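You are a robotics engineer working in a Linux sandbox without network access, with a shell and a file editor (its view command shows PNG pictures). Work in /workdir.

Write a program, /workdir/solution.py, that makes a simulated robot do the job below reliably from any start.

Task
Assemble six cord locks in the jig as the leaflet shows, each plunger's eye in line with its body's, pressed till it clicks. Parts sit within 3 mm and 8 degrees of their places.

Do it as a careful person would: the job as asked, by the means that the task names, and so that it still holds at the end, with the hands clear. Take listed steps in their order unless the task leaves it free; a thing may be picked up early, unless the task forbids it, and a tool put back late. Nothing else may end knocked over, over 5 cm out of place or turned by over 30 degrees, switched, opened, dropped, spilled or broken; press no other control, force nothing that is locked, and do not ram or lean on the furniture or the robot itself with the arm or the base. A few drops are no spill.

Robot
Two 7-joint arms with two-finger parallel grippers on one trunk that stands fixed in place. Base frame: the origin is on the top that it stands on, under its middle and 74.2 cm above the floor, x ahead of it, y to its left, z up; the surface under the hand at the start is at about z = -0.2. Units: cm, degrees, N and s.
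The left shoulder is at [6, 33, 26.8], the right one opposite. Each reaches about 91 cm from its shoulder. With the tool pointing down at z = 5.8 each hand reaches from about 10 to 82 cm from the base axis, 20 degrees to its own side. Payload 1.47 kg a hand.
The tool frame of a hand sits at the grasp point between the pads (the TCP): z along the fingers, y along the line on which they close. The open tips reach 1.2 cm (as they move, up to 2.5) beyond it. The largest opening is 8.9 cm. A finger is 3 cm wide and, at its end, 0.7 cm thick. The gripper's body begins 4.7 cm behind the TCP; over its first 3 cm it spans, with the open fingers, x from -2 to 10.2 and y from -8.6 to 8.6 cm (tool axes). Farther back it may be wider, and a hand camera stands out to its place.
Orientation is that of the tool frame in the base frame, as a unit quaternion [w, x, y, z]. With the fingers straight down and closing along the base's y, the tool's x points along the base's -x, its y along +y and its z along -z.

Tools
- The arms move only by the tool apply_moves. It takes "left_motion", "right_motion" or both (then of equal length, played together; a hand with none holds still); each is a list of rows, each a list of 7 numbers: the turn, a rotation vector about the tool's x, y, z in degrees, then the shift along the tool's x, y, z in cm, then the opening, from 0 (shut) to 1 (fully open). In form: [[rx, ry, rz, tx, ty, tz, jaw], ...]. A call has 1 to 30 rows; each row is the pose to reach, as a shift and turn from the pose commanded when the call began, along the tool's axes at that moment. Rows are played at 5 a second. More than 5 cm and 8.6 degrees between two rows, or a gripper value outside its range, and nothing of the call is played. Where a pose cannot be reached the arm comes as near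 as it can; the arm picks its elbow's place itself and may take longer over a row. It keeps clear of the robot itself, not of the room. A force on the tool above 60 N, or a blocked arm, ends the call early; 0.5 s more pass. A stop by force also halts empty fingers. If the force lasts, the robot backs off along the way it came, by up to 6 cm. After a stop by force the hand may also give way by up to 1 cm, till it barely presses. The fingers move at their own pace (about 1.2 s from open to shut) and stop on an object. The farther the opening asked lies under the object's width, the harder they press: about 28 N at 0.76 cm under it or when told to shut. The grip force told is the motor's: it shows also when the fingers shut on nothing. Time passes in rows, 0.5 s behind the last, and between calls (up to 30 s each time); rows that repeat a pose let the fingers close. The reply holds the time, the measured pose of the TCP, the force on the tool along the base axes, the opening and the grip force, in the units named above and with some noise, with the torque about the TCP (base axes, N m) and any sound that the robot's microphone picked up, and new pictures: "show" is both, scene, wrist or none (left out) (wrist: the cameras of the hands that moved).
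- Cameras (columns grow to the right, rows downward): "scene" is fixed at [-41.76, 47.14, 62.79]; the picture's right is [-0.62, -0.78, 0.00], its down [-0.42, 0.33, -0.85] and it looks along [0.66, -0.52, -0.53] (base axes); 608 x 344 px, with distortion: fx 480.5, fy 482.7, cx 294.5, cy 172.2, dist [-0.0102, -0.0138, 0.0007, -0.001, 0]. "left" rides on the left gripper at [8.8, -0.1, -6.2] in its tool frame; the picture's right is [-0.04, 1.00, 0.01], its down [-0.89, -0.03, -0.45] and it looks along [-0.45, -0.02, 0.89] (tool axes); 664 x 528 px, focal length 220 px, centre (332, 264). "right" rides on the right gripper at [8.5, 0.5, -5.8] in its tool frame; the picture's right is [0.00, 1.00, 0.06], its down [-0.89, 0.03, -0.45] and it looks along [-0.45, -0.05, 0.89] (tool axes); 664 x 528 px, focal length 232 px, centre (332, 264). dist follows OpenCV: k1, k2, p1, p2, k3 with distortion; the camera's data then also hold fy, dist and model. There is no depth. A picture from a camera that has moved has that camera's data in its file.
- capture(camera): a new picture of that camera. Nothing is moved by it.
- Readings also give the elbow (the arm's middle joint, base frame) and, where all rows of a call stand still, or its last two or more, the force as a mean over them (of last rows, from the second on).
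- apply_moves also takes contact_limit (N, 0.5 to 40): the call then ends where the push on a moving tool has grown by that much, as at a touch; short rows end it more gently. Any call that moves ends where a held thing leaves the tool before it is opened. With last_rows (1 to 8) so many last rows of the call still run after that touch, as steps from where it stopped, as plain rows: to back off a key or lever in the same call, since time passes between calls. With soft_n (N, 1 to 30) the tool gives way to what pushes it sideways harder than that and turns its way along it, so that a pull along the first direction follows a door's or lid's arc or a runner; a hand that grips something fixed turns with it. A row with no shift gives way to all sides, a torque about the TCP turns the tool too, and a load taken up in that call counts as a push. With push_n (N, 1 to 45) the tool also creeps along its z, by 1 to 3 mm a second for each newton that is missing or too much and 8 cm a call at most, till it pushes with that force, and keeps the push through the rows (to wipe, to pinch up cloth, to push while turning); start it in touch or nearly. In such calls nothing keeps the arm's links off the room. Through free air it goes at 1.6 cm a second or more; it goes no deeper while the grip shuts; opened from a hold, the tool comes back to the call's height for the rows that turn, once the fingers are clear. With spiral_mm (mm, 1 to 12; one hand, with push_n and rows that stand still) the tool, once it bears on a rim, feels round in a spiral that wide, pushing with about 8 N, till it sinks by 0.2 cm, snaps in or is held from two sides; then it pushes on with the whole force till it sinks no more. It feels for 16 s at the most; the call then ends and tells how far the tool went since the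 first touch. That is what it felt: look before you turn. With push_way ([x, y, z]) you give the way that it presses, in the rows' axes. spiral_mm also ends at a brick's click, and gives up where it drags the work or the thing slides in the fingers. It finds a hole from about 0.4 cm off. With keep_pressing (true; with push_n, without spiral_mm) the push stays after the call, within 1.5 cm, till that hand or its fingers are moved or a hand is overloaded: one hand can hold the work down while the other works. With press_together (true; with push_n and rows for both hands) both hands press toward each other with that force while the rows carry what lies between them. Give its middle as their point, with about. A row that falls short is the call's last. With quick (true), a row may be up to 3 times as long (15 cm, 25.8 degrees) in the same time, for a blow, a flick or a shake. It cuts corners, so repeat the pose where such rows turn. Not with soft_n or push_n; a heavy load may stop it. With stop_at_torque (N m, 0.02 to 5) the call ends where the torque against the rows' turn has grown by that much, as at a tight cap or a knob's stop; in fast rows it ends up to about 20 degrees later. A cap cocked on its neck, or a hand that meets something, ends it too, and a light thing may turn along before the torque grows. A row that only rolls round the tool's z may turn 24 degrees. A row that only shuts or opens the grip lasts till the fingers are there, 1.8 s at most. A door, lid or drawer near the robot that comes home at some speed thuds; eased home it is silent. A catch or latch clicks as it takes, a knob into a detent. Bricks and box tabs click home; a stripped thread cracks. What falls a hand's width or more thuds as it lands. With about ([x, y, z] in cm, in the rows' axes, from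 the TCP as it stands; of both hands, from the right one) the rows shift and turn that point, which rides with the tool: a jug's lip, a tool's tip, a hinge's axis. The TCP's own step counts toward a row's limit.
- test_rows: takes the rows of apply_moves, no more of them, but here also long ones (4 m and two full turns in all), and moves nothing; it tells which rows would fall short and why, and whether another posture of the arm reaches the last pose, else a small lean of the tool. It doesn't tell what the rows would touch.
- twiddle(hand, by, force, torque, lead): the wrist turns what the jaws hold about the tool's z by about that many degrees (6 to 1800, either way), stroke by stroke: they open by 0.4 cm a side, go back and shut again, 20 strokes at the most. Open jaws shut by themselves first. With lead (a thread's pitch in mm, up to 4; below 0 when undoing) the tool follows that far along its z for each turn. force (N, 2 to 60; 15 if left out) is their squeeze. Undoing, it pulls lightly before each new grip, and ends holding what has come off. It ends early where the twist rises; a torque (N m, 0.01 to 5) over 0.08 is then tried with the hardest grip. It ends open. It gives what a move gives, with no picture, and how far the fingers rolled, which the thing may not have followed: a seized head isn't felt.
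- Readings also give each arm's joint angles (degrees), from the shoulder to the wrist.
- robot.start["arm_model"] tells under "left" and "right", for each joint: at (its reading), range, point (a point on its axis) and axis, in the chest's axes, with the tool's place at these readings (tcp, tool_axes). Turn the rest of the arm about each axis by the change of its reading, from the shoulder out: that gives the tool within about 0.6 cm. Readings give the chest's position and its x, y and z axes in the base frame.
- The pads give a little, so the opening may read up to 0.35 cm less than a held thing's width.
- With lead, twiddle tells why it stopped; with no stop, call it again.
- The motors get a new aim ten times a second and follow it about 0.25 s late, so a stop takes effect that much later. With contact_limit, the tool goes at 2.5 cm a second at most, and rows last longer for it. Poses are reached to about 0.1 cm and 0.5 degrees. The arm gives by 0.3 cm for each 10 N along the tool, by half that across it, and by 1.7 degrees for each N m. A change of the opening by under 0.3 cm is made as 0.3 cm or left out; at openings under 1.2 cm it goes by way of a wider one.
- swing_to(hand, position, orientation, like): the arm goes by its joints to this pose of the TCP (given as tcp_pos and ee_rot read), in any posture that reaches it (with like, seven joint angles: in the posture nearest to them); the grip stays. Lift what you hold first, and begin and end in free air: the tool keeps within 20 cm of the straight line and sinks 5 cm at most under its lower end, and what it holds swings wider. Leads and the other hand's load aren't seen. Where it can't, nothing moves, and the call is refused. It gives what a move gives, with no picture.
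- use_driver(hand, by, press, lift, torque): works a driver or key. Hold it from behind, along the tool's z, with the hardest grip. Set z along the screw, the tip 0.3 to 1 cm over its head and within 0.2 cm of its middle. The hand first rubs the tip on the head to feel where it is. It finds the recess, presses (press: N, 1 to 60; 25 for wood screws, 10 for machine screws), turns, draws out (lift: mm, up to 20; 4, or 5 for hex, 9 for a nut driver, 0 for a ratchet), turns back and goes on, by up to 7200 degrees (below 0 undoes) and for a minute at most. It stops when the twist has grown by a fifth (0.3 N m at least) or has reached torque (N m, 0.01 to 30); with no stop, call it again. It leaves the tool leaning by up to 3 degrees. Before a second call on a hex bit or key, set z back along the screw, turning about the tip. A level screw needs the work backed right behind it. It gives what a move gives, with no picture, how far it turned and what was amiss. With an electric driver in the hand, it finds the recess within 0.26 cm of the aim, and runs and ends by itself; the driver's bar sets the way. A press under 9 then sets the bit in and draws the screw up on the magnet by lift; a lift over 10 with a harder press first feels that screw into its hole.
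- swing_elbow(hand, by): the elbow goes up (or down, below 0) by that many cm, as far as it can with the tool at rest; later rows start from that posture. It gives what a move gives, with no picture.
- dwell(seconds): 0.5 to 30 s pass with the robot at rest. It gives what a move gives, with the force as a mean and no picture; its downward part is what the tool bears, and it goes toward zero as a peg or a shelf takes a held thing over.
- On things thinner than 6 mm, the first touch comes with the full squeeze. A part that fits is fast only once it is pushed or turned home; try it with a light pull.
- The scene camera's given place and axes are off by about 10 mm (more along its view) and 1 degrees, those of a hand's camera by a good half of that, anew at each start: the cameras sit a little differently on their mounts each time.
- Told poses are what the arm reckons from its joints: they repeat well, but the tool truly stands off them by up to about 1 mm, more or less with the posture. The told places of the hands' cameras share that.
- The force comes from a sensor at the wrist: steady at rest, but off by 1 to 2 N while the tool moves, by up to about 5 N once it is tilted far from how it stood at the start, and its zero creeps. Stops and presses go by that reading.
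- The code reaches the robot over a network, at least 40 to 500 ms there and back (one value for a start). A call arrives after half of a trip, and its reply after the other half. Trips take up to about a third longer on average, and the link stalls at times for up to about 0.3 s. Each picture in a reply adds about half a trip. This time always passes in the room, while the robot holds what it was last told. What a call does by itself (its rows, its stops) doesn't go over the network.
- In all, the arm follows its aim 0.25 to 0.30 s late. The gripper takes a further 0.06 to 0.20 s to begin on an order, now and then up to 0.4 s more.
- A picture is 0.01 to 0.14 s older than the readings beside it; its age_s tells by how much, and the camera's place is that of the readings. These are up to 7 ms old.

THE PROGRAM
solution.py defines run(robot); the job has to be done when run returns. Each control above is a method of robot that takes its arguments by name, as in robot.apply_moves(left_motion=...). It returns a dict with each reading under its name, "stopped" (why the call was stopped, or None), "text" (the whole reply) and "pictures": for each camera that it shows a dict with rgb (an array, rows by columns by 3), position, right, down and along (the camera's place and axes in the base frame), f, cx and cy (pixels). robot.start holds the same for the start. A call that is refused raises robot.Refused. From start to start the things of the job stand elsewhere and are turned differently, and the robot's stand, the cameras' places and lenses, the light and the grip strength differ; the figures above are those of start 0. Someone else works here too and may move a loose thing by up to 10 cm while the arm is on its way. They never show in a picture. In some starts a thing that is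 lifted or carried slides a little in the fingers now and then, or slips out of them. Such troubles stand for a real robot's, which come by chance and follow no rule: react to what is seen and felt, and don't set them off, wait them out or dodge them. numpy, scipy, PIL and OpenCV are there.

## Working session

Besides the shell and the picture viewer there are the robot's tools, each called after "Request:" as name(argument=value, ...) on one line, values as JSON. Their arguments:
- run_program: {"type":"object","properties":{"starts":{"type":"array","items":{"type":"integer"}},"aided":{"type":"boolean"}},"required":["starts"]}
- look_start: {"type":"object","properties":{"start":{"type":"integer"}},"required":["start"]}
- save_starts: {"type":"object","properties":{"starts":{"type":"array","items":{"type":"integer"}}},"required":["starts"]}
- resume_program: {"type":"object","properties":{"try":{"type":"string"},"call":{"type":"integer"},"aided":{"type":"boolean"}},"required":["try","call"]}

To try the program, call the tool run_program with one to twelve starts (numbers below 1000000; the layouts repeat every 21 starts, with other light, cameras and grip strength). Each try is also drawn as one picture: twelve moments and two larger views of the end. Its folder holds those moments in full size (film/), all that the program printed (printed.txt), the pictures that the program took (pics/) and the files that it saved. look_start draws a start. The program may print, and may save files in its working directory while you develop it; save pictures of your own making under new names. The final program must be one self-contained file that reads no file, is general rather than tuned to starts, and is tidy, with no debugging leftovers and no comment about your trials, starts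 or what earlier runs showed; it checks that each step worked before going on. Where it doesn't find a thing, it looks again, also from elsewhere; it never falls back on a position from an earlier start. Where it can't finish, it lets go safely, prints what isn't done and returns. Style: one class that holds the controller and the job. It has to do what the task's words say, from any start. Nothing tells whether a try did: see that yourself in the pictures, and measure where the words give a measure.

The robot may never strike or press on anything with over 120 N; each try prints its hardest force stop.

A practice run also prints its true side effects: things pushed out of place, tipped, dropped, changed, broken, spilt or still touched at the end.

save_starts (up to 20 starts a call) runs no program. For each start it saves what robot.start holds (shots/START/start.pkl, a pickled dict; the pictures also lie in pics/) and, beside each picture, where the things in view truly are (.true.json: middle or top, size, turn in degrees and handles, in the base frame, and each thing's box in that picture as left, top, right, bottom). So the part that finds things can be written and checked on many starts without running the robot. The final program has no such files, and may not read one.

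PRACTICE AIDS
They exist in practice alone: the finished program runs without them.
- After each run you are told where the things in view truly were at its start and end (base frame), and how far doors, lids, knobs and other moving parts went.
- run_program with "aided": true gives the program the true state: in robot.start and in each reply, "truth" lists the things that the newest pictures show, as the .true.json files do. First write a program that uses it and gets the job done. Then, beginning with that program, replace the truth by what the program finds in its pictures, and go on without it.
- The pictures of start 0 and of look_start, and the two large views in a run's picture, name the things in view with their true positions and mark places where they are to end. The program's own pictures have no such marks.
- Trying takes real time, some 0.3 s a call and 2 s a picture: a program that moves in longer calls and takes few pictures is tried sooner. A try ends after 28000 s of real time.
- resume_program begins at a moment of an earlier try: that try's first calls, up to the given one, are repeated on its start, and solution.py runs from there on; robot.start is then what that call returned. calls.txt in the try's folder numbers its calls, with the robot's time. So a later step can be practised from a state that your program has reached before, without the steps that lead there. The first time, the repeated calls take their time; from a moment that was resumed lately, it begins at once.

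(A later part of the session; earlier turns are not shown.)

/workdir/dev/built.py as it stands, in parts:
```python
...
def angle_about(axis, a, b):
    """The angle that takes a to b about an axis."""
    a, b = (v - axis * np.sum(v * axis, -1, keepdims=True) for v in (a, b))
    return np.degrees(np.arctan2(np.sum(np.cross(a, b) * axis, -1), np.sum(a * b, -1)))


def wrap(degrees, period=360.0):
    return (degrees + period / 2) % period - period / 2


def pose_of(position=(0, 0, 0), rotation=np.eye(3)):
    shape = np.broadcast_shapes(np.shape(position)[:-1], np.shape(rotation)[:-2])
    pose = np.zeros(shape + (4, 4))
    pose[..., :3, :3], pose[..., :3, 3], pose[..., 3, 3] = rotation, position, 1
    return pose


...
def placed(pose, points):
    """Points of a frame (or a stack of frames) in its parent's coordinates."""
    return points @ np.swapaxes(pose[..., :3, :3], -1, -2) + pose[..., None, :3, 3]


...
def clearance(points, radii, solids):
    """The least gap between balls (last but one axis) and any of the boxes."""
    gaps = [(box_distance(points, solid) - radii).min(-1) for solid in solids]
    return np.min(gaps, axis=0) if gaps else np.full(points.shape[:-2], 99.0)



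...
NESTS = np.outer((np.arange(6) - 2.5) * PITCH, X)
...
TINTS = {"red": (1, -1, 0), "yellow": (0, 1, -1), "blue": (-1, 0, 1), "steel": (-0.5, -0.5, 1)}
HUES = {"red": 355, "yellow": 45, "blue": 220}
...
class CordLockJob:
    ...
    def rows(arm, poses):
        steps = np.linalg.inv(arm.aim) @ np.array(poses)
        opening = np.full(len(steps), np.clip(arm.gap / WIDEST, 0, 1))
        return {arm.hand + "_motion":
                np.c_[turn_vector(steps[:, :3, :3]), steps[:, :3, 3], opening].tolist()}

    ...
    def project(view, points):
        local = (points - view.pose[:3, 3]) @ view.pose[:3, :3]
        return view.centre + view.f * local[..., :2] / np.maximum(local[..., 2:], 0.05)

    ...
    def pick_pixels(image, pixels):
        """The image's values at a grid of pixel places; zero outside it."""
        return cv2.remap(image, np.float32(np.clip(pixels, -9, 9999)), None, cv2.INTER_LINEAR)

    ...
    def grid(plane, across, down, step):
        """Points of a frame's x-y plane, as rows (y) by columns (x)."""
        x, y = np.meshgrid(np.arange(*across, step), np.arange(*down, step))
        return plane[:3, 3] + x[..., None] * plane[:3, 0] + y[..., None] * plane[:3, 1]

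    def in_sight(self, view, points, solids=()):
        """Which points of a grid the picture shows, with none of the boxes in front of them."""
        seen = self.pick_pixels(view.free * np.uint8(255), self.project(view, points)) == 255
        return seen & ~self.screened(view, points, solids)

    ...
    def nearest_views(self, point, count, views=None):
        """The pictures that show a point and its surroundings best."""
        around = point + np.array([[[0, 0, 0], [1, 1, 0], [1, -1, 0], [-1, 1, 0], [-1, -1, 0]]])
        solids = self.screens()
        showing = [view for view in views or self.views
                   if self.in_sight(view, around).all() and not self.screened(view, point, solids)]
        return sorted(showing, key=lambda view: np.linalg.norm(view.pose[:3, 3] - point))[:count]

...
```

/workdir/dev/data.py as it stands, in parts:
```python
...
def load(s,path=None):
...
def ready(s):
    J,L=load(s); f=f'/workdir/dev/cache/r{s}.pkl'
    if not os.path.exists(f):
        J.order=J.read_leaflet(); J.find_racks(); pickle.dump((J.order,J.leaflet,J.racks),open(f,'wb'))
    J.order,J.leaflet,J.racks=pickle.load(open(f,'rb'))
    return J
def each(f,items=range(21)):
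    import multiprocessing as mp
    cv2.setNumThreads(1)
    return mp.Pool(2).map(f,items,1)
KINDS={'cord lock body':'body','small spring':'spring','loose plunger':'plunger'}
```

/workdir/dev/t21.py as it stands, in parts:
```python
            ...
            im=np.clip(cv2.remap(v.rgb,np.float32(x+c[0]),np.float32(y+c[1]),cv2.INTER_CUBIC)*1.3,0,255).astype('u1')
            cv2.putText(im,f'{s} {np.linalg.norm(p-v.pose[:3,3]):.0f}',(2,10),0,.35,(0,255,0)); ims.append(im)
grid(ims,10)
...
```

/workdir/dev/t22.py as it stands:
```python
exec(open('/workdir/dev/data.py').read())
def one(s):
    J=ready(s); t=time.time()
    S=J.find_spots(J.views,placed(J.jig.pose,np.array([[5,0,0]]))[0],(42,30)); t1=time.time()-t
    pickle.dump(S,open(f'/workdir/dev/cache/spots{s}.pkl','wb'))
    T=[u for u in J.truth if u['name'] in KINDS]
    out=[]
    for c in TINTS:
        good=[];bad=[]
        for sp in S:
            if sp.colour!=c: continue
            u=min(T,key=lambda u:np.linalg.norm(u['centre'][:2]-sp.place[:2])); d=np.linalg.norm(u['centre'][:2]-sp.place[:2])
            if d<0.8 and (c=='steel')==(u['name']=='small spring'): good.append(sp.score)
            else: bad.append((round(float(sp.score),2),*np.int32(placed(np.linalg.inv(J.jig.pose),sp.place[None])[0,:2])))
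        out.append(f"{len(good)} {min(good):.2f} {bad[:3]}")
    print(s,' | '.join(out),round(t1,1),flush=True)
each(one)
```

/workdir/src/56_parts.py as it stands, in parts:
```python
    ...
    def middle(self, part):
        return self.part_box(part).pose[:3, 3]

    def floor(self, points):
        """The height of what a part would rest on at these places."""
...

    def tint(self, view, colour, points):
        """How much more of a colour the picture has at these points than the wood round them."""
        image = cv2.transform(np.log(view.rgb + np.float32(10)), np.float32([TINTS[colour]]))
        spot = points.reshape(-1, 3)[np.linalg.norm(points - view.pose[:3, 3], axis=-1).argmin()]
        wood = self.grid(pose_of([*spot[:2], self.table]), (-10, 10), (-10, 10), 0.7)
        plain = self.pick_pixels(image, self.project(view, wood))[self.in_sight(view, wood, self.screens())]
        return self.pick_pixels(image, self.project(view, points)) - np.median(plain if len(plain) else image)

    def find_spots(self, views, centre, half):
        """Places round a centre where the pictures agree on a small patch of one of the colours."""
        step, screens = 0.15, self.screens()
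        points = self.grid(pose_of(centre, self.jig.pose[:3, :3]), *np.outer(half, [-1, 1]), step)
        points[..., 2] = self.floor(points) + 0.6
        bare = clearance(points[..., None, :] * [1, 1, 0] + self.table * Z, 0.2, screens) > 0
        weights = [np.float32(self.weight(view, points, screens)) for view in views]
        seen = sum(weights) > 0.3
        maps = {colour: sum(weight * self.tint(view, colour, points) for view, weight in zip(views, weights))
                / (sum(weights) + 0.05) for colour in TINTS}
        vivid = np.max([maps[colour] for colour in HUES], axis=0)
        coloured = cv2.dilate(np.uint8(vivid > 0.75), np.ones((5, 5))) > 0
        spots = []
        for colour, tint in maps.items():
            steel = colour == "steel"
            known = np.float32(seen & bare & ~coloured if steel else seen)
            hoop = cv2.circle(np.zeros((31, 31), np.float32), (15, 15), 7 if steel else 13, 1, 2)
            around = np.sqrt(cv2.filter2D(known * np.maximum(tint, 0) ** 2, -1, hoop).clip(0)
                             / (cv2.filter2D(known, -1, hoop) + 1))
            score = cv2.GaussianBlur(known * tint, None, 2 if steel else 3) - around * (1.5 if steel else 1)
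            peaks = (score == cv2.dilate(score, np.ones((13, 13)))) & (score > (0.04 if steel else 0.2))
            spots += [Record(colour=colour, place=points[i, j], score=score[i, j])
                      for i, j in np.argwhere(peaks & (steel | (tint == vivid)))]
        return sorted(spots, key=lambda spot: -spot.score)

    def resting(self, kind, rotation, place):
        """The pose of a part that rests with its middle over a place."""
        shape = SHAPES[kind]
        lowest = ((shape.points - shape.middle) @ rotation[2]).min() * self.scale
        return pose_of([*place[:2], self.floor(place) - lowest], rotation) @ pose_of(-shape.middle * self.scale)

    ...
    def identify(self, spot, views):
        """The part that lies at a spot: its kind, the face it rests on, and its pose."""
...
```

```bash
cd /workdir && python3 - <<'EOF'
p='/workdir/src/56_parts.py'; s=open(p).read()
a=s.index('    def tint(self'); b=s.index('    def resting(')
s=s[:a]+'''    def tints(self, view, points):
        """How much more of each colour the picture has at these points than wood or grey have."""
        image = cv2.transform(np.log(view.rgb + np.float32(10)), np.float32(list(TINTS.values())))
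        nearest = points.reshape(-1, 3)[np.linalg.norm(points - view.pose[:3, 3], axis=-1).argmin()]
        table = self.grid(pose_of([*nearest[:2], self.table]), (-10, 10), (-10, 10), 0.7)
        wood = self.pick_pixels(image, self.project(view, table))[self.in_sight(view, table, self.screens())]
        image -= np.maximum(np.median(wood if len(wood) else image[-1], axis=0), [0.15, 0.15, 0.15, -9])
        image[..., 3] *= 1 - cv2.dilate(np.uint8(cv2.blur(image[..., 2], (3, 3)) > 0.35), np.ones((5, 5)))
        return dict(zip(TINTS, cv2.split(self.pick_pixels(image, self.project(view, points)))))

    def find_spots(self, views, centre, half):
        """Places round a centre where the pictures agree on a small patch of one of the colours."""
        step, screens = 0.15, self.screens()
        points = self.grid(pose_of(centre, self.jig.pose[:3, :3]), *np.outer(half, [-1, 1]), step)
        points[..., 2] = self.floor(points) + 0.6
        bare = clearance(points[..., None, :] * [1, 1, 0] + self.table * Z, 0.2, screens) > 0
        maps, seen = dict.fromkeys(TINTS, 0), 0.05
        for view in views:
            weight = np.float32(self.weight(view, points, screens))
            maps = {colour: maps[colour] + weight * tint for colour, tint in self.tints(view, points).items()}
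            seen = seen + weight
        vivid = np.max([maps[colour] for colour in HUES], axis=0) / seen
        bare &= cv2.dilate(np.uint8(vivid > 0.5), np.ones((5, 5))) == 0
        spots = []
        for colour in TINTS:
            tint, steel = maps[colour] / seen, colour == "steel"
            known = np.float32((seen > 0.3) & (bare | (not steel)))
            hoop = cv2.circle(np.zeros((31, 31), np.float32), (15, 15), 7 if steel else 13, 1, 2)
            around = np.sqrt(cv2.filter2D(known * np.maximum(tint, 0) ** 2, -1, hoop).clip(0)
                             / (cv2.filter2D(known, -1, hoop) + 1))
            score = cv2.GaussianBlur(known * tint, None, 2 if steel else 3) - around * (1.5 if steel else 0.7)
            peaks = (score == cv2.dilate(score, np.ones((13, 13)))) & (score > (0.04 if steel else 0.15))
            spots += [Record(colour=colour, place=points[i, j], score=score[i, j])
                      for i, j in np.argwhere(peaks & (steel | (tint == vivid)))]
        return sorted(spots, key=lambda spot: -spot.score)

'''+s[b:]
s=s.replace("self.tint(view, colour, points)","self.tints(view, points)[colour]")
open(p,'w').write(s)
EOF
python3 dev/t22.py | sort -n
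cat > dev/t23.py <<'EOF'
exec(open('/workdir/dev/data.py').read())
def one(s):
    J=ready(s); t=time.time()
    S=pickle.load(open(f'/workdir/dev/cache/spots{s}.pkl','rb'))
    T=[u for u in J.truth if u['name'] in KINDS]; rows=[]
    for sp in S:
        u=min(T,key=lambda u:np.linalg.norm(u['centre'][:2]-sp.place[:2])); d=np.linalg.norm(u['centre'][:2]-sp.place[:2])
        p=J.identify(sp,J.views); q=J.dbg[1]
        if d>0.8:
            print(s,'EXTRA',sp.colour,round(sp.score,2),p.kind,p.rest,round(p.quality,2))
            if sp.score>.5: J.parts.append(p)
            continue
        J.parts.append(p)
        tilt=np.degrees(np.arccos(p.pose[2,2].clip(-1,1))); yaw=angle_about(Z,X,p.pose[:3,0]) if tilt<20 else angle_about(Z,-Y,p.pose[:3,2])
        e=J.middle(p)-u['centre']; dy=wrap(yaw-u['yaw'],180) if p.kind!='spring' or tilt>20 else 0
        marg=p.cover+p.quality/4-q.cover-q.quality/4
        rows.append((list(KINDS.values()).index(p.kind),*e,dy,p.quality,marg))
        if p.kind!=KINDS[u['name']] or abs(tilt-u['tilt'])>2 or np.abs(e).max()>.15 or abs(dy)>4 or marg<0.005 or (p.kind=='spring' and tilt>20) or u['tilt']==77:
            print(s,p.colour,p.kind,p.rest,f'{p.cover:.3f} {p.quality:.2f} tilt {tilt:.0f} x_z {p.pose[2,0]:.2f}|',q.kind,q.rest,f'{q.cover:.3f} {q.quality:.2f}','| T',u['name'][-6:],u['tilt'],e,round(dy,1))
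    pickle.dump(J.parts,open(f'/workdir/dev/cache/parts{s}.pkl','wb'))
    return rows,time.time()-t
R=each(one); print([round(r[1]) for r in R]); R=np.concatenate([r[0] for r in R])
for k in range(3): r=R[R[:,0]==k,1:]; print(k,len(r),r.mean(0),r.std(0),r.min(0))
EOF
python3 dev/t23.py
```

```text
0 4 0.70 [] | 4 0.83 [] | 4 0.55 [] | 6 0.11 [(0.04, -31, 29)] 5.8
1 4 0.68 [] | 4 0.65 [] | 4 0.50 [] | 6 0.10 [] 6.0
2 4 0.66 [] | 4 0.50 [] | 4 0.46 [] | 6 0.19 [] 5.6
3 4 0.66 [] | 4 0.74 [] | 4 0.52 [] | 6 0.14 [] 5.6
4 4 0.64 [] | 4 0.80 [] | 4 0.52 [] | 6 0.13 [] 5.8
5 4 0.74 [] | 4 0.89 [] | 3 0.68 [(0.84, 5, 17)] | 6 0.14 [] 5.9
6 3 0.61 [(1.07, -3, 16)] | 4 0.77 [] | 4 0.45 [] | 6 0.11 [(0.16, -36, 0), (0.09, -33, -15)] 5.5
7 4 0.67 [] | 4 0.43 [] | 4 0.45 [] | 6 0.15 [(0.06, -2, -5)] 5.6
8 4 0.77 [] | 4 0.75 [] | 4 0.58 [] | 6 0.18 [(0.1, -32, -12), (0.04, 7, -13)] 5.8
9 3 0.85 [(0.98, -29, 8)] | 4 0.90 [] | 4 0.67 [] | 6 0.15 [] 5.8
10 4 0.73 [] | 4 0.62 [] | 4 0.43 [] | 6 0.17 [] 5.8
11 4 0.71 [] | 4 0.71 [] | 4 0.60 [] | 6 0.15 [] 5.7
12 4 0.72 [] | 4 0.77 [] | 4 0.26 [] | 6 0.18 [(0.1, -37, 17), (0.08, -36, 24), (0.06, 1, -7)] 5.5
13 4 0.65 [] | 4 0.66 [] | 4 0.54 [] | 6 0.16 [(0.07, -23, -27)] 5.6
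14 4 0.67 [] | 4 0.71 [] | 4 0.59 [] | 6 0.14 [] 5.5
15 4 0.99 [] | 4 1.00 [] | 4 0.61 [] | 6 0.15 [] 5.9
16 4 0.84 [] | 4 1.04 [] | 4 0.59 [] | 6 0.08 [] 5.7
17 4 0.86 [] | 4 0.77 [] | 4 0.65 [] | 6 0.12 [] 5.8
18 4 0.69 [] | 4 0.59 [] | 4 0.47 [] | 6 0.11 [] 5.7
19 3 0.65 [(0.77, -23, 18)] | 4 0.61 [] | 4 0.50 [] | 6 0.17 [(0.08, 40, 1)] 5.9
20 4 0.73 [] | 4 0.58 [(0.16, -19, 28)] | 4 0.36 [] | 6 0.20 [(0.08, 30, 0)] 5.6
0 blue body upright 0.986 0.77 tilt 0 x_z 0.00| body upside down 0.986 0.75 | T k body 0 [-0.032  0.019 -0.008] 2.1
0 blue body upright 0.954 0.70 tilt 0 x_z 0.00| body upside down 0.954 0.65 | T k body 0 [-0.018  0.011 -0.013] -45.8
0 EXTRA steel 0.04 spring upright 0
3 blue plunger on a flat 0.996 0.68 tilt 81 x_z 0.00| plunger on its round 1.000 0.65 | T lunger 81 [0.05  0.038 0.034] -0.7
3 yellow plunger on its round 1.000 0.57 tilt 80 x_z 0.98| plunger on a flat 0.998 0.46 | T lunger 77 [0.037 0.01  0.062] -50.7
3 red body upright 1.000 0.56 tilt 0 x_z 0.00| body upside down 1.000 0.55 | T k body 0 [ 0.016 -0.012  0.015] 30.2
3 blue body upside down 1.000 0.73 tilt 180 x_z 0.00| body upright 1.000 0.72 | T k body 0 [-0.001 -0.033 -0.008] -1.4
3 red body upright 1.000 0.56 tilt 0 x_z 0.00| body upside down 1.000 0.54 | T k body 0 [-0.013  0.018 -0.013] -47.3
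3 blue body upright 0.958 0.56 tilt 0 x_z 0.00| body upside down 0.958 0.56 | T k body 0 [0.051 0.028 0.021] -84.5
5 EXTRA blue 0.84 plunger on a flat 0.67
5 blue plunger upright 1.000 0.38 tilt 0 x_z 0.00| plunger upside down 0.943 0.28 | T k body 0 [ 0.156 -0.061 -0.401] 1.5
5 red body upside down 1.000 0.75 tilt 180 x_z 0.00| body upright 1.000 0.66 | T k body 0 [ 0.029 -0.009 -0.044] 1.0
5 blue body upright 1.000 0.70 tilt 0 x_z 0.00| body upside down 1.000 0.68 | T k body 0 [-0.01  -0.042 -0.03 ] -5.3
5 steel spring on its side 1.000 0.00 tilt 90 x_z 0.00| spring upright 0.877 0.00 | T spring 90 [-0.049 -0.073  0.003] 11.0
7 red body upside down 1.000 0.67 tilt 180 x_z 0.00| body upright 1.000 0.64 | T k body 0 [ 0.001 -0.014  0.039] 10.9
7 blue plunger upright 1.000 0.37 tilt 0 x_z 0.00| body upright 0.905 0.00 | T k body 0 [-0.127  0.008 -0.052] 3.9
7 blue body upright 0.984 0.54 tilt 0 x_z 0.00| body upside down 0.984 0.52 | T k body 0 [ 0.041 -0.048  0.021] 32.4
7 yellow body upright 1.000 0.63 tilt 0 x_z 0.00| body upside down 1.000 0.61 | T k body 0 [-0.008 -0.048  0.001] -43.2
7 yellow body upright 1.000 0.73 tilt 0 x_z 0.00| body upside down 1.000 0.70 | T k body 0 [-0.012  0.032  0.037] 4.8
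7 EXTRA steel 0.06 spring on its side 0
9 EXTRA red 0.98 plunger on a flat 0.57
9 red body upright 1.000 0.60 tilt 0 x_z 0.00| body upside down 1.000 0.58 | T k body 0 [ 0.002  0.002 -0.034] 88.6
9 blue body upright 1.000 0.68 tilt 0 x_z 0.00| body upside down 1.000 0.67 | T k body 0 [ 0.008 -0.013  0.021] -2.8
9 blue body upright 0.998 0.68 tilt 0 x_z 0.00| body upside down 0.998 0.67 | T k body 0 [-0.001 -0.043 -0.007] -0.4
11 yellow body upright 1.000 0.72 tilt 0 x_z 0.00| body upside down 1.000 0.70 | T k body 0 [-0.037  0.034  0.002] 1.2
11 blue plunger on its round 1.000 0.57 tilt 77 x_z 0.97| plunger on a flat 0.994 0.59 | T lunger 81 [ 0.046 -0.004 -0.057] -0.3
11 blue plunger upright 1.000 0.38 tilt 0 x_z 0.00| plunger upside down 0.914 0.00 | T k body 0 [ 0.185 -0.23  -0.311] -5.1
13 red body upright 1.000 0.70 tilt 0 x_z 0.00| body upside down 1.000 0.66 | T k body 0 [-0.082 -0.067 -0.022] 4.1
13 blue plunger upright 1.000 0.40 tilt 0 x_z 0.00| body upright 0.931 0.59 | T k body 0 [ 0.083 -0.133 -0.304] -3.0
13 blue body upright 0.962 0.67 tilt 0 x_z 0.00| body upside down 0.962 0.64 | T k body 0 [-0.104  0.041 -0.009] -35.3
13 steel spring on its side 1.000 0.00 tilt 90 x_z 0.00| spring upright 0.840 0.00 | T spring 90 [-0.062 -0.042  0.017] 4.0
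15 red body upright 1.000 0.80 tilt 0 x_z 0.00| body upside down 1.000 0.79 | T k body 0 [-0.01   0.043  0.016] 0.8
15 blue body upright 0.979 0.67 tilt 0 x_z 0.00| body upside down 0.979 0.65 | T k body 0 [-0.012  0.006  0.045] 52.7
15 blue body upside down 1.000 0.59 tilt 180 x_z 0.00| body upright 1.000 0.58 | T k body 0 [-0.048  0.037  0.051] 82.0
15 blue plunger on a flat 0.983 0.77 tilt 81 x_z 0.00| plunger on its round 1.000 0.70 | T lunger 81 [-0.002  0.076 -0.038] 0.0
17 yellow body upright 1.000 0.76 tilt 0 x_z 0.00| body upside down 1.000 0.76 | T k body 0 [-0.035 -0.046  0.045] 1.0
19 EXTRA red 0.77 plunger on a flat 0.67
19 blue body upright 0.936 0.63 tilt 0 x_z 0.00| plunger upright 1.000 0.35 | T k body 0 [-0.024 -0.014  0.05 ] 65.7
19 blue plunger upright 1.000 0.29 tilt 0 x_z 0.00| plunger upside down 0.933 0.31 | T k body 0 [ 0.119 -0.039 -0.177] 6.7
19 EXTRA steel 0.08 spring on its side 0
1 red body upside down 1.000 0.73 tilt 180 x_z 0.00| body upright 1.000 0.73 | T k body 0 [-0.001 -0.041  0.023] -0.3
1 yellow body upright 1.000 0.66 tilt 0 x_z 0.00| body upside down 1.000 0.62 | T k body 0 [ 0.028 -0.024  0.03 ] 17.3
1 blue plunger upright 1.000 0.29 tilt 0 x_z 0.00| body upright 0.913 0.00 | T k body 0 [-0.003  0.058 -0.241] 11.8
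2 red body upright 1.000 0.56 tilt 0 x_z 0.00| body upside down 1.000 0.54 | T k body 0 [-0.043 -0.044 -0.007] -27.4
2 blue plunger on a flat 0.991 0.65 tilt 81 x_z 0.00| plunger on its round 1.000 0.60 | T lunger 81 [ 0.052 -0.045 -0.015] 1.2
2 yellow body upright 1.000 0.58 tilt 0 x_z 0.00| body upside down 1.000 0.55 | T k body 0 [-0.046  0.029  0.025] 8.0
2 blue plunger upright 1.000 0.34 tilt 0 x_z 0.00| body upright 0.928 0.00 | T k body 0 [ 0.02  -0.117 -0.161] 0.1
2 blue plunger upright 1.000 0.30 tilt 0 x_z 0.00| body upright 0.909 0.00 | T k body 0 [ 0.013 -0.042 -0.295] 11.5
4 red body upright 1.000 0.64 tilt 0 x_z 0.00| body upside down 1.000 0.62 | T k body 0 [-0.031 -0.013 -0.041] 23.5
4 red body upright 1.000 0.62 tilt 0 x_z 0.00| body upside down 1.000 0.58 | T k body 0 [ 0.029 -0.07  -0.027] 26.0
4 blue plunger on its round 1.000 0.55 tilt 78 x_z 0.97| plunger on a flat 0.983 0.60 | T lunger 81 [-0.04   0.028  0.015] -0.4
4 blue plunger on its round 1.000 0.59 tilt 77 x_z 0.97| plunger on a flat 0.993 0.59 | T lunger 81 [0.008 0.02  0.004] 0.9
4 blue body upright 0.985 0.62 tilt 0 x_z 0.00| body upside down 0.985 0.60 | T k body 0 [ 0.042 -0.021 -0.03 ] -48.8
6 EXTRA red 1.07 plunger on a flat 0.64
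6 yellow body upright 1.000 0.70 tilt 0 x_z 0.00| body upside down 1.000 0.65 | T k body 0 [ 0.018 -0.021  0.035] -5.4
6 blue plunger on a flat 0.989 0.61 tilt 81 x_z 0.00| plunger on its round 1.000 0.55 | T lunger 81 [-0.016 -0.02  -0.056] 0.3
6 blue plunger upright 1.000 0.34 tilt 0 x_z 0.00| body upright 0.925 0.00 | T k body 0 [ 0.08   0.011 -0.171] -15.6
6 EXTRA steel 0.16 spring upright 0
8 red body upright 1.000 0.72 tilt 0 x_z 0.00| body upside down 1.000 0.70 | T k body 0 [0.05  0.025 0.05 ] 0.5
8 blue body upright 0.943 0.60 tilt 0 x_z 0.00| plunger upright 1.000 0.35 | T k body 0 [0.007 0.021 0.036] -80.0
8 blue body upright 1.000 0.51 tilt 0 x_z 0.00| body upside down 1.000 0.46 | T k body 0 [0.011 0.017 0.075] 55.0
8 EXTRA steel 0.1 spring on its side 0
8 EXTRA steel 0.04 spring on its side 0
10 red body upright 1.000 0.68 tilt 0 x_z 0.00| body upside down 1.000 0.63 | T k body 0 [-0.037  0.02  -0.023] -5.2
10 blue body upside down 0.969 0.70 tilt 180 x_z 0.00| body upright 0.969 0.69 | T k body 0 [-0.012 -0.068 -0.011] -4.1
12 yellow body upside down 1.000 0.65 tilt 180 x_z 0.00| body upright 1.000 0.65 | T k body 0 [-0.009  0.02   0.094] 5.0
12 yellow body upright 1.000 0.61 tilt 0 x_z 0.00| body upside down 1.000 0.57 | T k body 0 [-0.062  0.043  0.058] 81.3
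12 red body upright 1.000 0.72 tilt 0 x_z 0.00| body upside down 1.000 0.70 | T k body 0 [ 0.002 -0.019  0.039] 1.8
12 blue body upright 0.944 0.80 tilt 0 x_z 0.00| body upside down 0.944 0.78 | T k body 0 [-0.012  0.034  0.042] 1.3
12 blue plunger upright 1.000 0.32 tilt 0 x_z 0.00| body upright 0.909 0.00 | T k body 0 [-0.114 -0.15  -0.362] -71.9
12 blue plunger upside down 1.000 0.21 tilt 180 x_z 0.00| plunger on its round 0.951 0.25 | T lunger 0 [-0.045 -0.081  1.   ] 75.2
12 EXTRA steel 0.1 spring on its side 0
12 EXTRA steel 0.08 spring on its side 0
12 EXTRA steel 0.06 spring on its side 0
14 red plunger on its round 1.000 0.50 tilt 78 x_z 0.96| plunger on a flat 0.992 0.53 | T lunger 81 [-0.037 -0.052 -0.019] 1.6
14 yellow plunger on its round 1.000 0.51 tilt 78 x_z 0.97| plunger on a flat 0.996 0.52 | T lunger 81 [ 0.033  0.016 -0.048] -0.9
14 blue body upright 1.000 0.60 tilt 0 x_z 0.00| body upside down 1.000 0.57 | T k body 0 [ 0.015 -0.038 -0.01 ] 76.1
14 blue body upright 1.000 0.60 tilt 0 x_z 0.00| body upside down 1.000 0.54 | T k body 0 [ 0.019 -0.045 -0.013] -63.6
16 yellow body upright 1.000 0.66 tilt 0 x_z 0.00| body upside down 1.000 0.64 | T k body 0 [ 0.038 -0.026 -0.114] -27.9
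16 yellow plunger on its round 1.000 0.58 tilt 79 x_z 0.98| plunger on a flat 0.999 0.45 | T lunger 77 [ 0.025  0.009 -0.046] 49.9
16 yellow body upside down 1.000 0.61 tilt 180 x_z 0.00| body upright 1.000 0.59 | T k body 0 [ 0.034  0.017 -0.002] -8.4
16 red plunger on its round 1.000 0.56 tilt 78 x_z 0.97| plunger on a flat 0.998 0.56 | T lunger 81 [0.022 0.019 0.054] -0.1
16 blue plunger on its round 1.000 0.60 tilt 78 x_z 0.98| plunger on a flat 0.989 0.61 | T lunger 81 [-0.015 -0.018  0.077] -0.4
16 blue plunger on its round 1.000 0.57 tilt 78 x_z 0.96| plunger on a flat 0.989 0.61 | T lunger 81 [ 0.035 -0.014  0.076] -1.9
18 red plunger on a flat 0.997 0.58 tilt 81 x_z 0.00| plunger on its round 1.000 0.56 | T lunger 81 [0.064 0.032 0.04 ] -1.1
18 red body upright 1.000 0.62 tilt 0 x_z 0.00| body upside down 1.000 0.61 | T k body 0 [-0.045  0.034 -0.001] 34.5
18 blue plunger on a flat 0.994 0.65 tilt 81 x_z 0.00| plunger on its round 1.000 0.61 | T lunger 81 [-0.009  0.022  0.029] 0.1
18 blue plunger on a flat 1.000 0.60 tilt 81 x_z 0.00| plunger on its round 0.996 0.61 | T lunger 81 [0.027 0.    0.002] -0.7
18 blue plunger upright 1.000 0.39 tilt 0 x_z 0.00| body upright 0.885 0.00 | T k body 0 [-0.142 -0.004 -0.092] -5.1
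18 blue body upright 0.950 0.63 tilt 0 x_z 0.00| body upside down 0.950 0.60 | T k body 0 [-0.017  0.002  0.023] -54.1
20 yellow body upright 1.000 0.63 tilt 0 x_z 0.00| body upside down 1.000 0.59 | T k body 0 [ 0.08  -0.021 -0.01 ] -20.9
20 blue plunger upright 1.000 0.34 tilt 0 x_z 0.00| body upright 0.907 0.00 | T k body 0 [ 0.014  0.035 -0.362] 39.9
20 blue body upright 0.937 0.73 tilt 0 x_z 0.00| body upside down 0.937 0.71 | T k body 0 [ 0.005 -0.027  0.016] -1.4
20 EXTRA yellow 0.16 body on its round 0.07
20 EXTRA steel 0.08 spring on its side 0multiprocessing.pool.RemoteTraceback: 
"""
Traceback (most recent call last):
  File "/workdir/dev/t23.py", line 8, in one
    p=J.identify(sp,J.views); q=J.dbg[1]
  File "/workdir/dev/built.py", line 1135, in identify
    guess.cover /= most
ZeroDivisionError: float division by zero
"""

The above exception was the direct cause of the following exception:

Traceback (most recent call last):
  File "/workdir/dev/t23.py", line 22, in <module>
    R=each(one); print([round(r[1]) for r in R]); R=np.concatenate([r[0] for r in R])
  File "<string>", line 27, in each
ZeroDivisionError: float division by zero
```

```bash
cd /workdir && cat > dev/t24.py <<'EOF'
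exec(open('/workdir/dev/data.py').read())
ims=[]
for s,name,idx in ((3,'cord lock body',(0,2,3)),(7,'cord lock body',(0,3)),(14,'cord lock body',(0,1)),(3,'loose plunger',(0,1))):
    J=ready(s)
    T=sorted([u for u in J.truth if u['name']==name],key=lambda u:(u['tilt'],np.linalg.norm(u['centre']-J.jig.pose[:3,3])))
    for i in idx:
        p=np.array(T[i]['centre'])
        for v in J.nearest_views(p,14):
            c=J.project(v,p); half=1.9*v.f/((p-v.pose[:3,3])@v.pose[:3,2])
            x,y=np.meshgrid(*[np.linspace(-half,half,110)]*2)
            im=255*np.clip(cv2.remap(v.rgb,np.float32(x+c[0]),np.float32(y+c[1]),cv2.INTER_CUBIC)/220,0,1)**.7
            im=im.astype('u1'); cv2.putText(im,f'{s} {np.linalg.norm(p-v.pose[:3,3]):.0f}',(2,10),0,.35,(0,255,0)); ims.append(im)
grid(ims,14)
EOF
python3 dev/t24.py
```

```text
(no output)
```

View /workdir/pics/a.png

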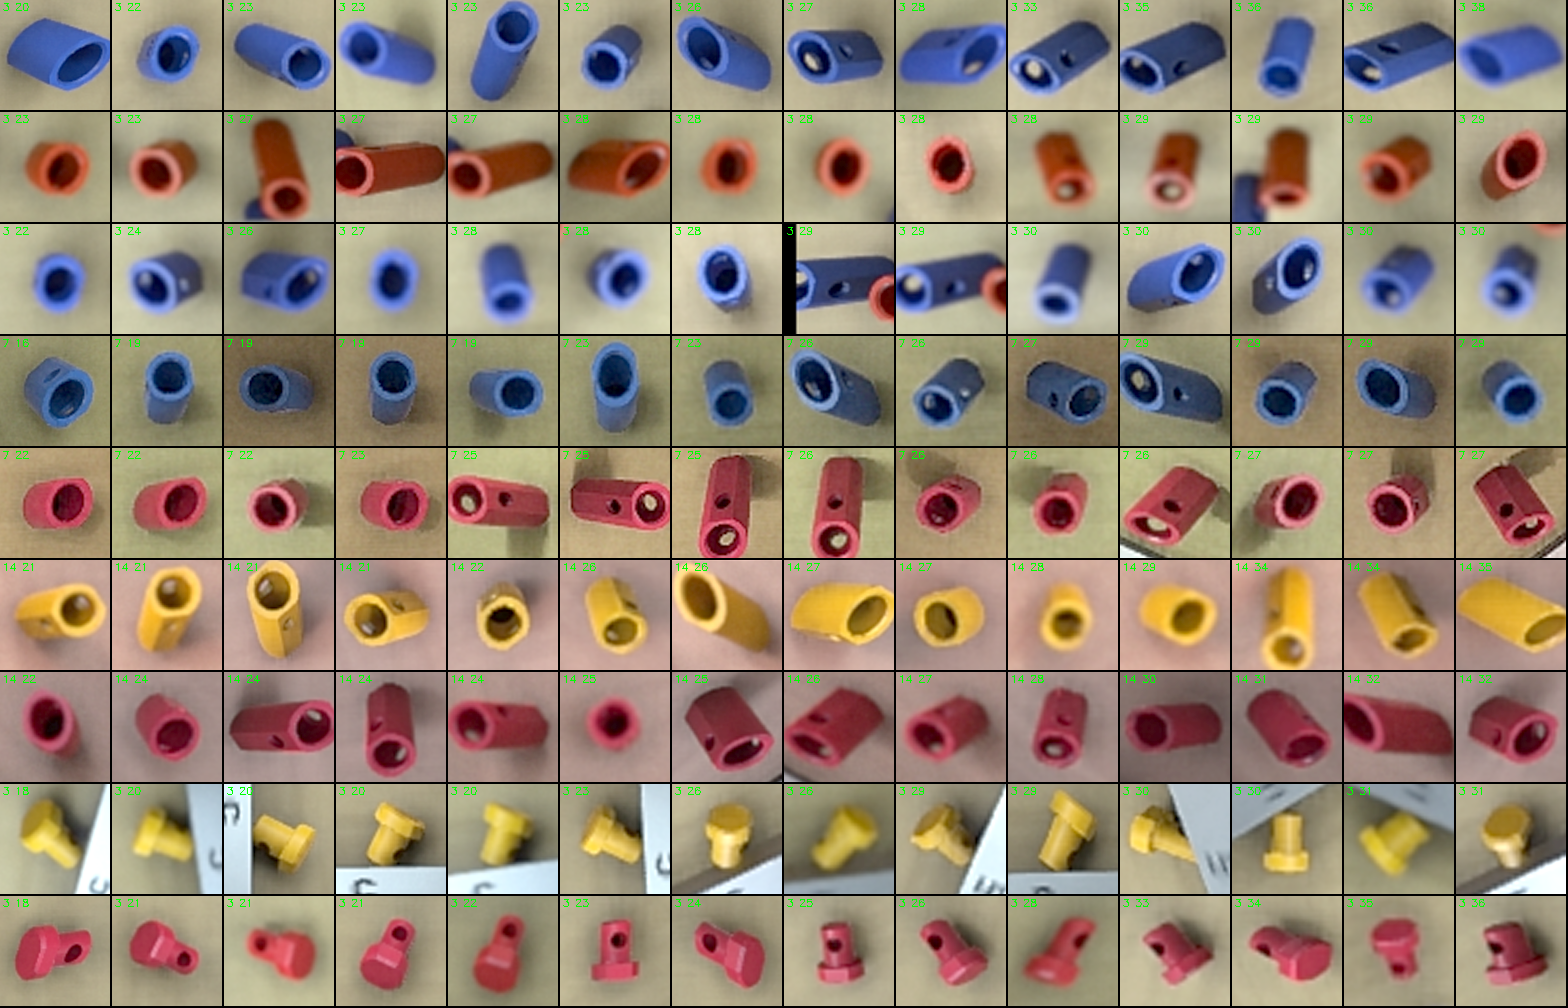

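```bash
cd /workdir && cat >> dev/data.py <<'EOF'
def crop(J,v,p,r=1.9,n=130,txt=''):
    c=J.project(v,p); half=r*v.f/((p-v.pose[:3,3])@v.pose[:3,2])
    x,y=np.meshgrid(*[np.linspace(-half,half,n)]*2)
    im=(255*np.clip(cv2.remap(v.rgb,np.float32(x+c[0]),np.float32(y+c[1]),cv2.INTER_CUBIC)/240,0,1)**.8).astype('u1')
    cv2.putText(im,f'{txt} {np.linalg.norm(p-v.pose[:3,3]):.0f}',(2,10),0,.35,(0,255,0)); return im
EOF
cat > dev/t25.py <<'EOF'
exec(open('/workdir/dev/data.py').read())
J=ready(12)
u=[u for u in J.truth if u['name']=='loose plunger' and u['tilt']<20][0]; p=np.array(u['centre'])
print(u,placed(np.linalg.inv(J.jig.pose),p[None]),NESTS[0]*J.scale,J.jig.pose[2,3])
ims=[crop(J,v,p,2.5,170) for v in J.nearest_views(p,8)]
J=ready(9); p=placed(J.jig.pose,np.array([[18,1,-1.]]))[0]
ims+=[crop(J,v,p,3.5,170) for v in J.nearest_views(p,8)]
grid(ims,8)
EOF
python3 dev/t25.py
```

```text
{'name': 'loose plunger', 'centre': [25.2, 7.7, 0.6], 'size': [1.7, 1.5, 2.0], 'yaw': -27.0, 'tilt': 0, 'foot_top_z': [-0.4, 1.6]} [[-9.831  0.007  0.065]] [-9.56 -0.   -0.  ] 0.5350848510283932
```

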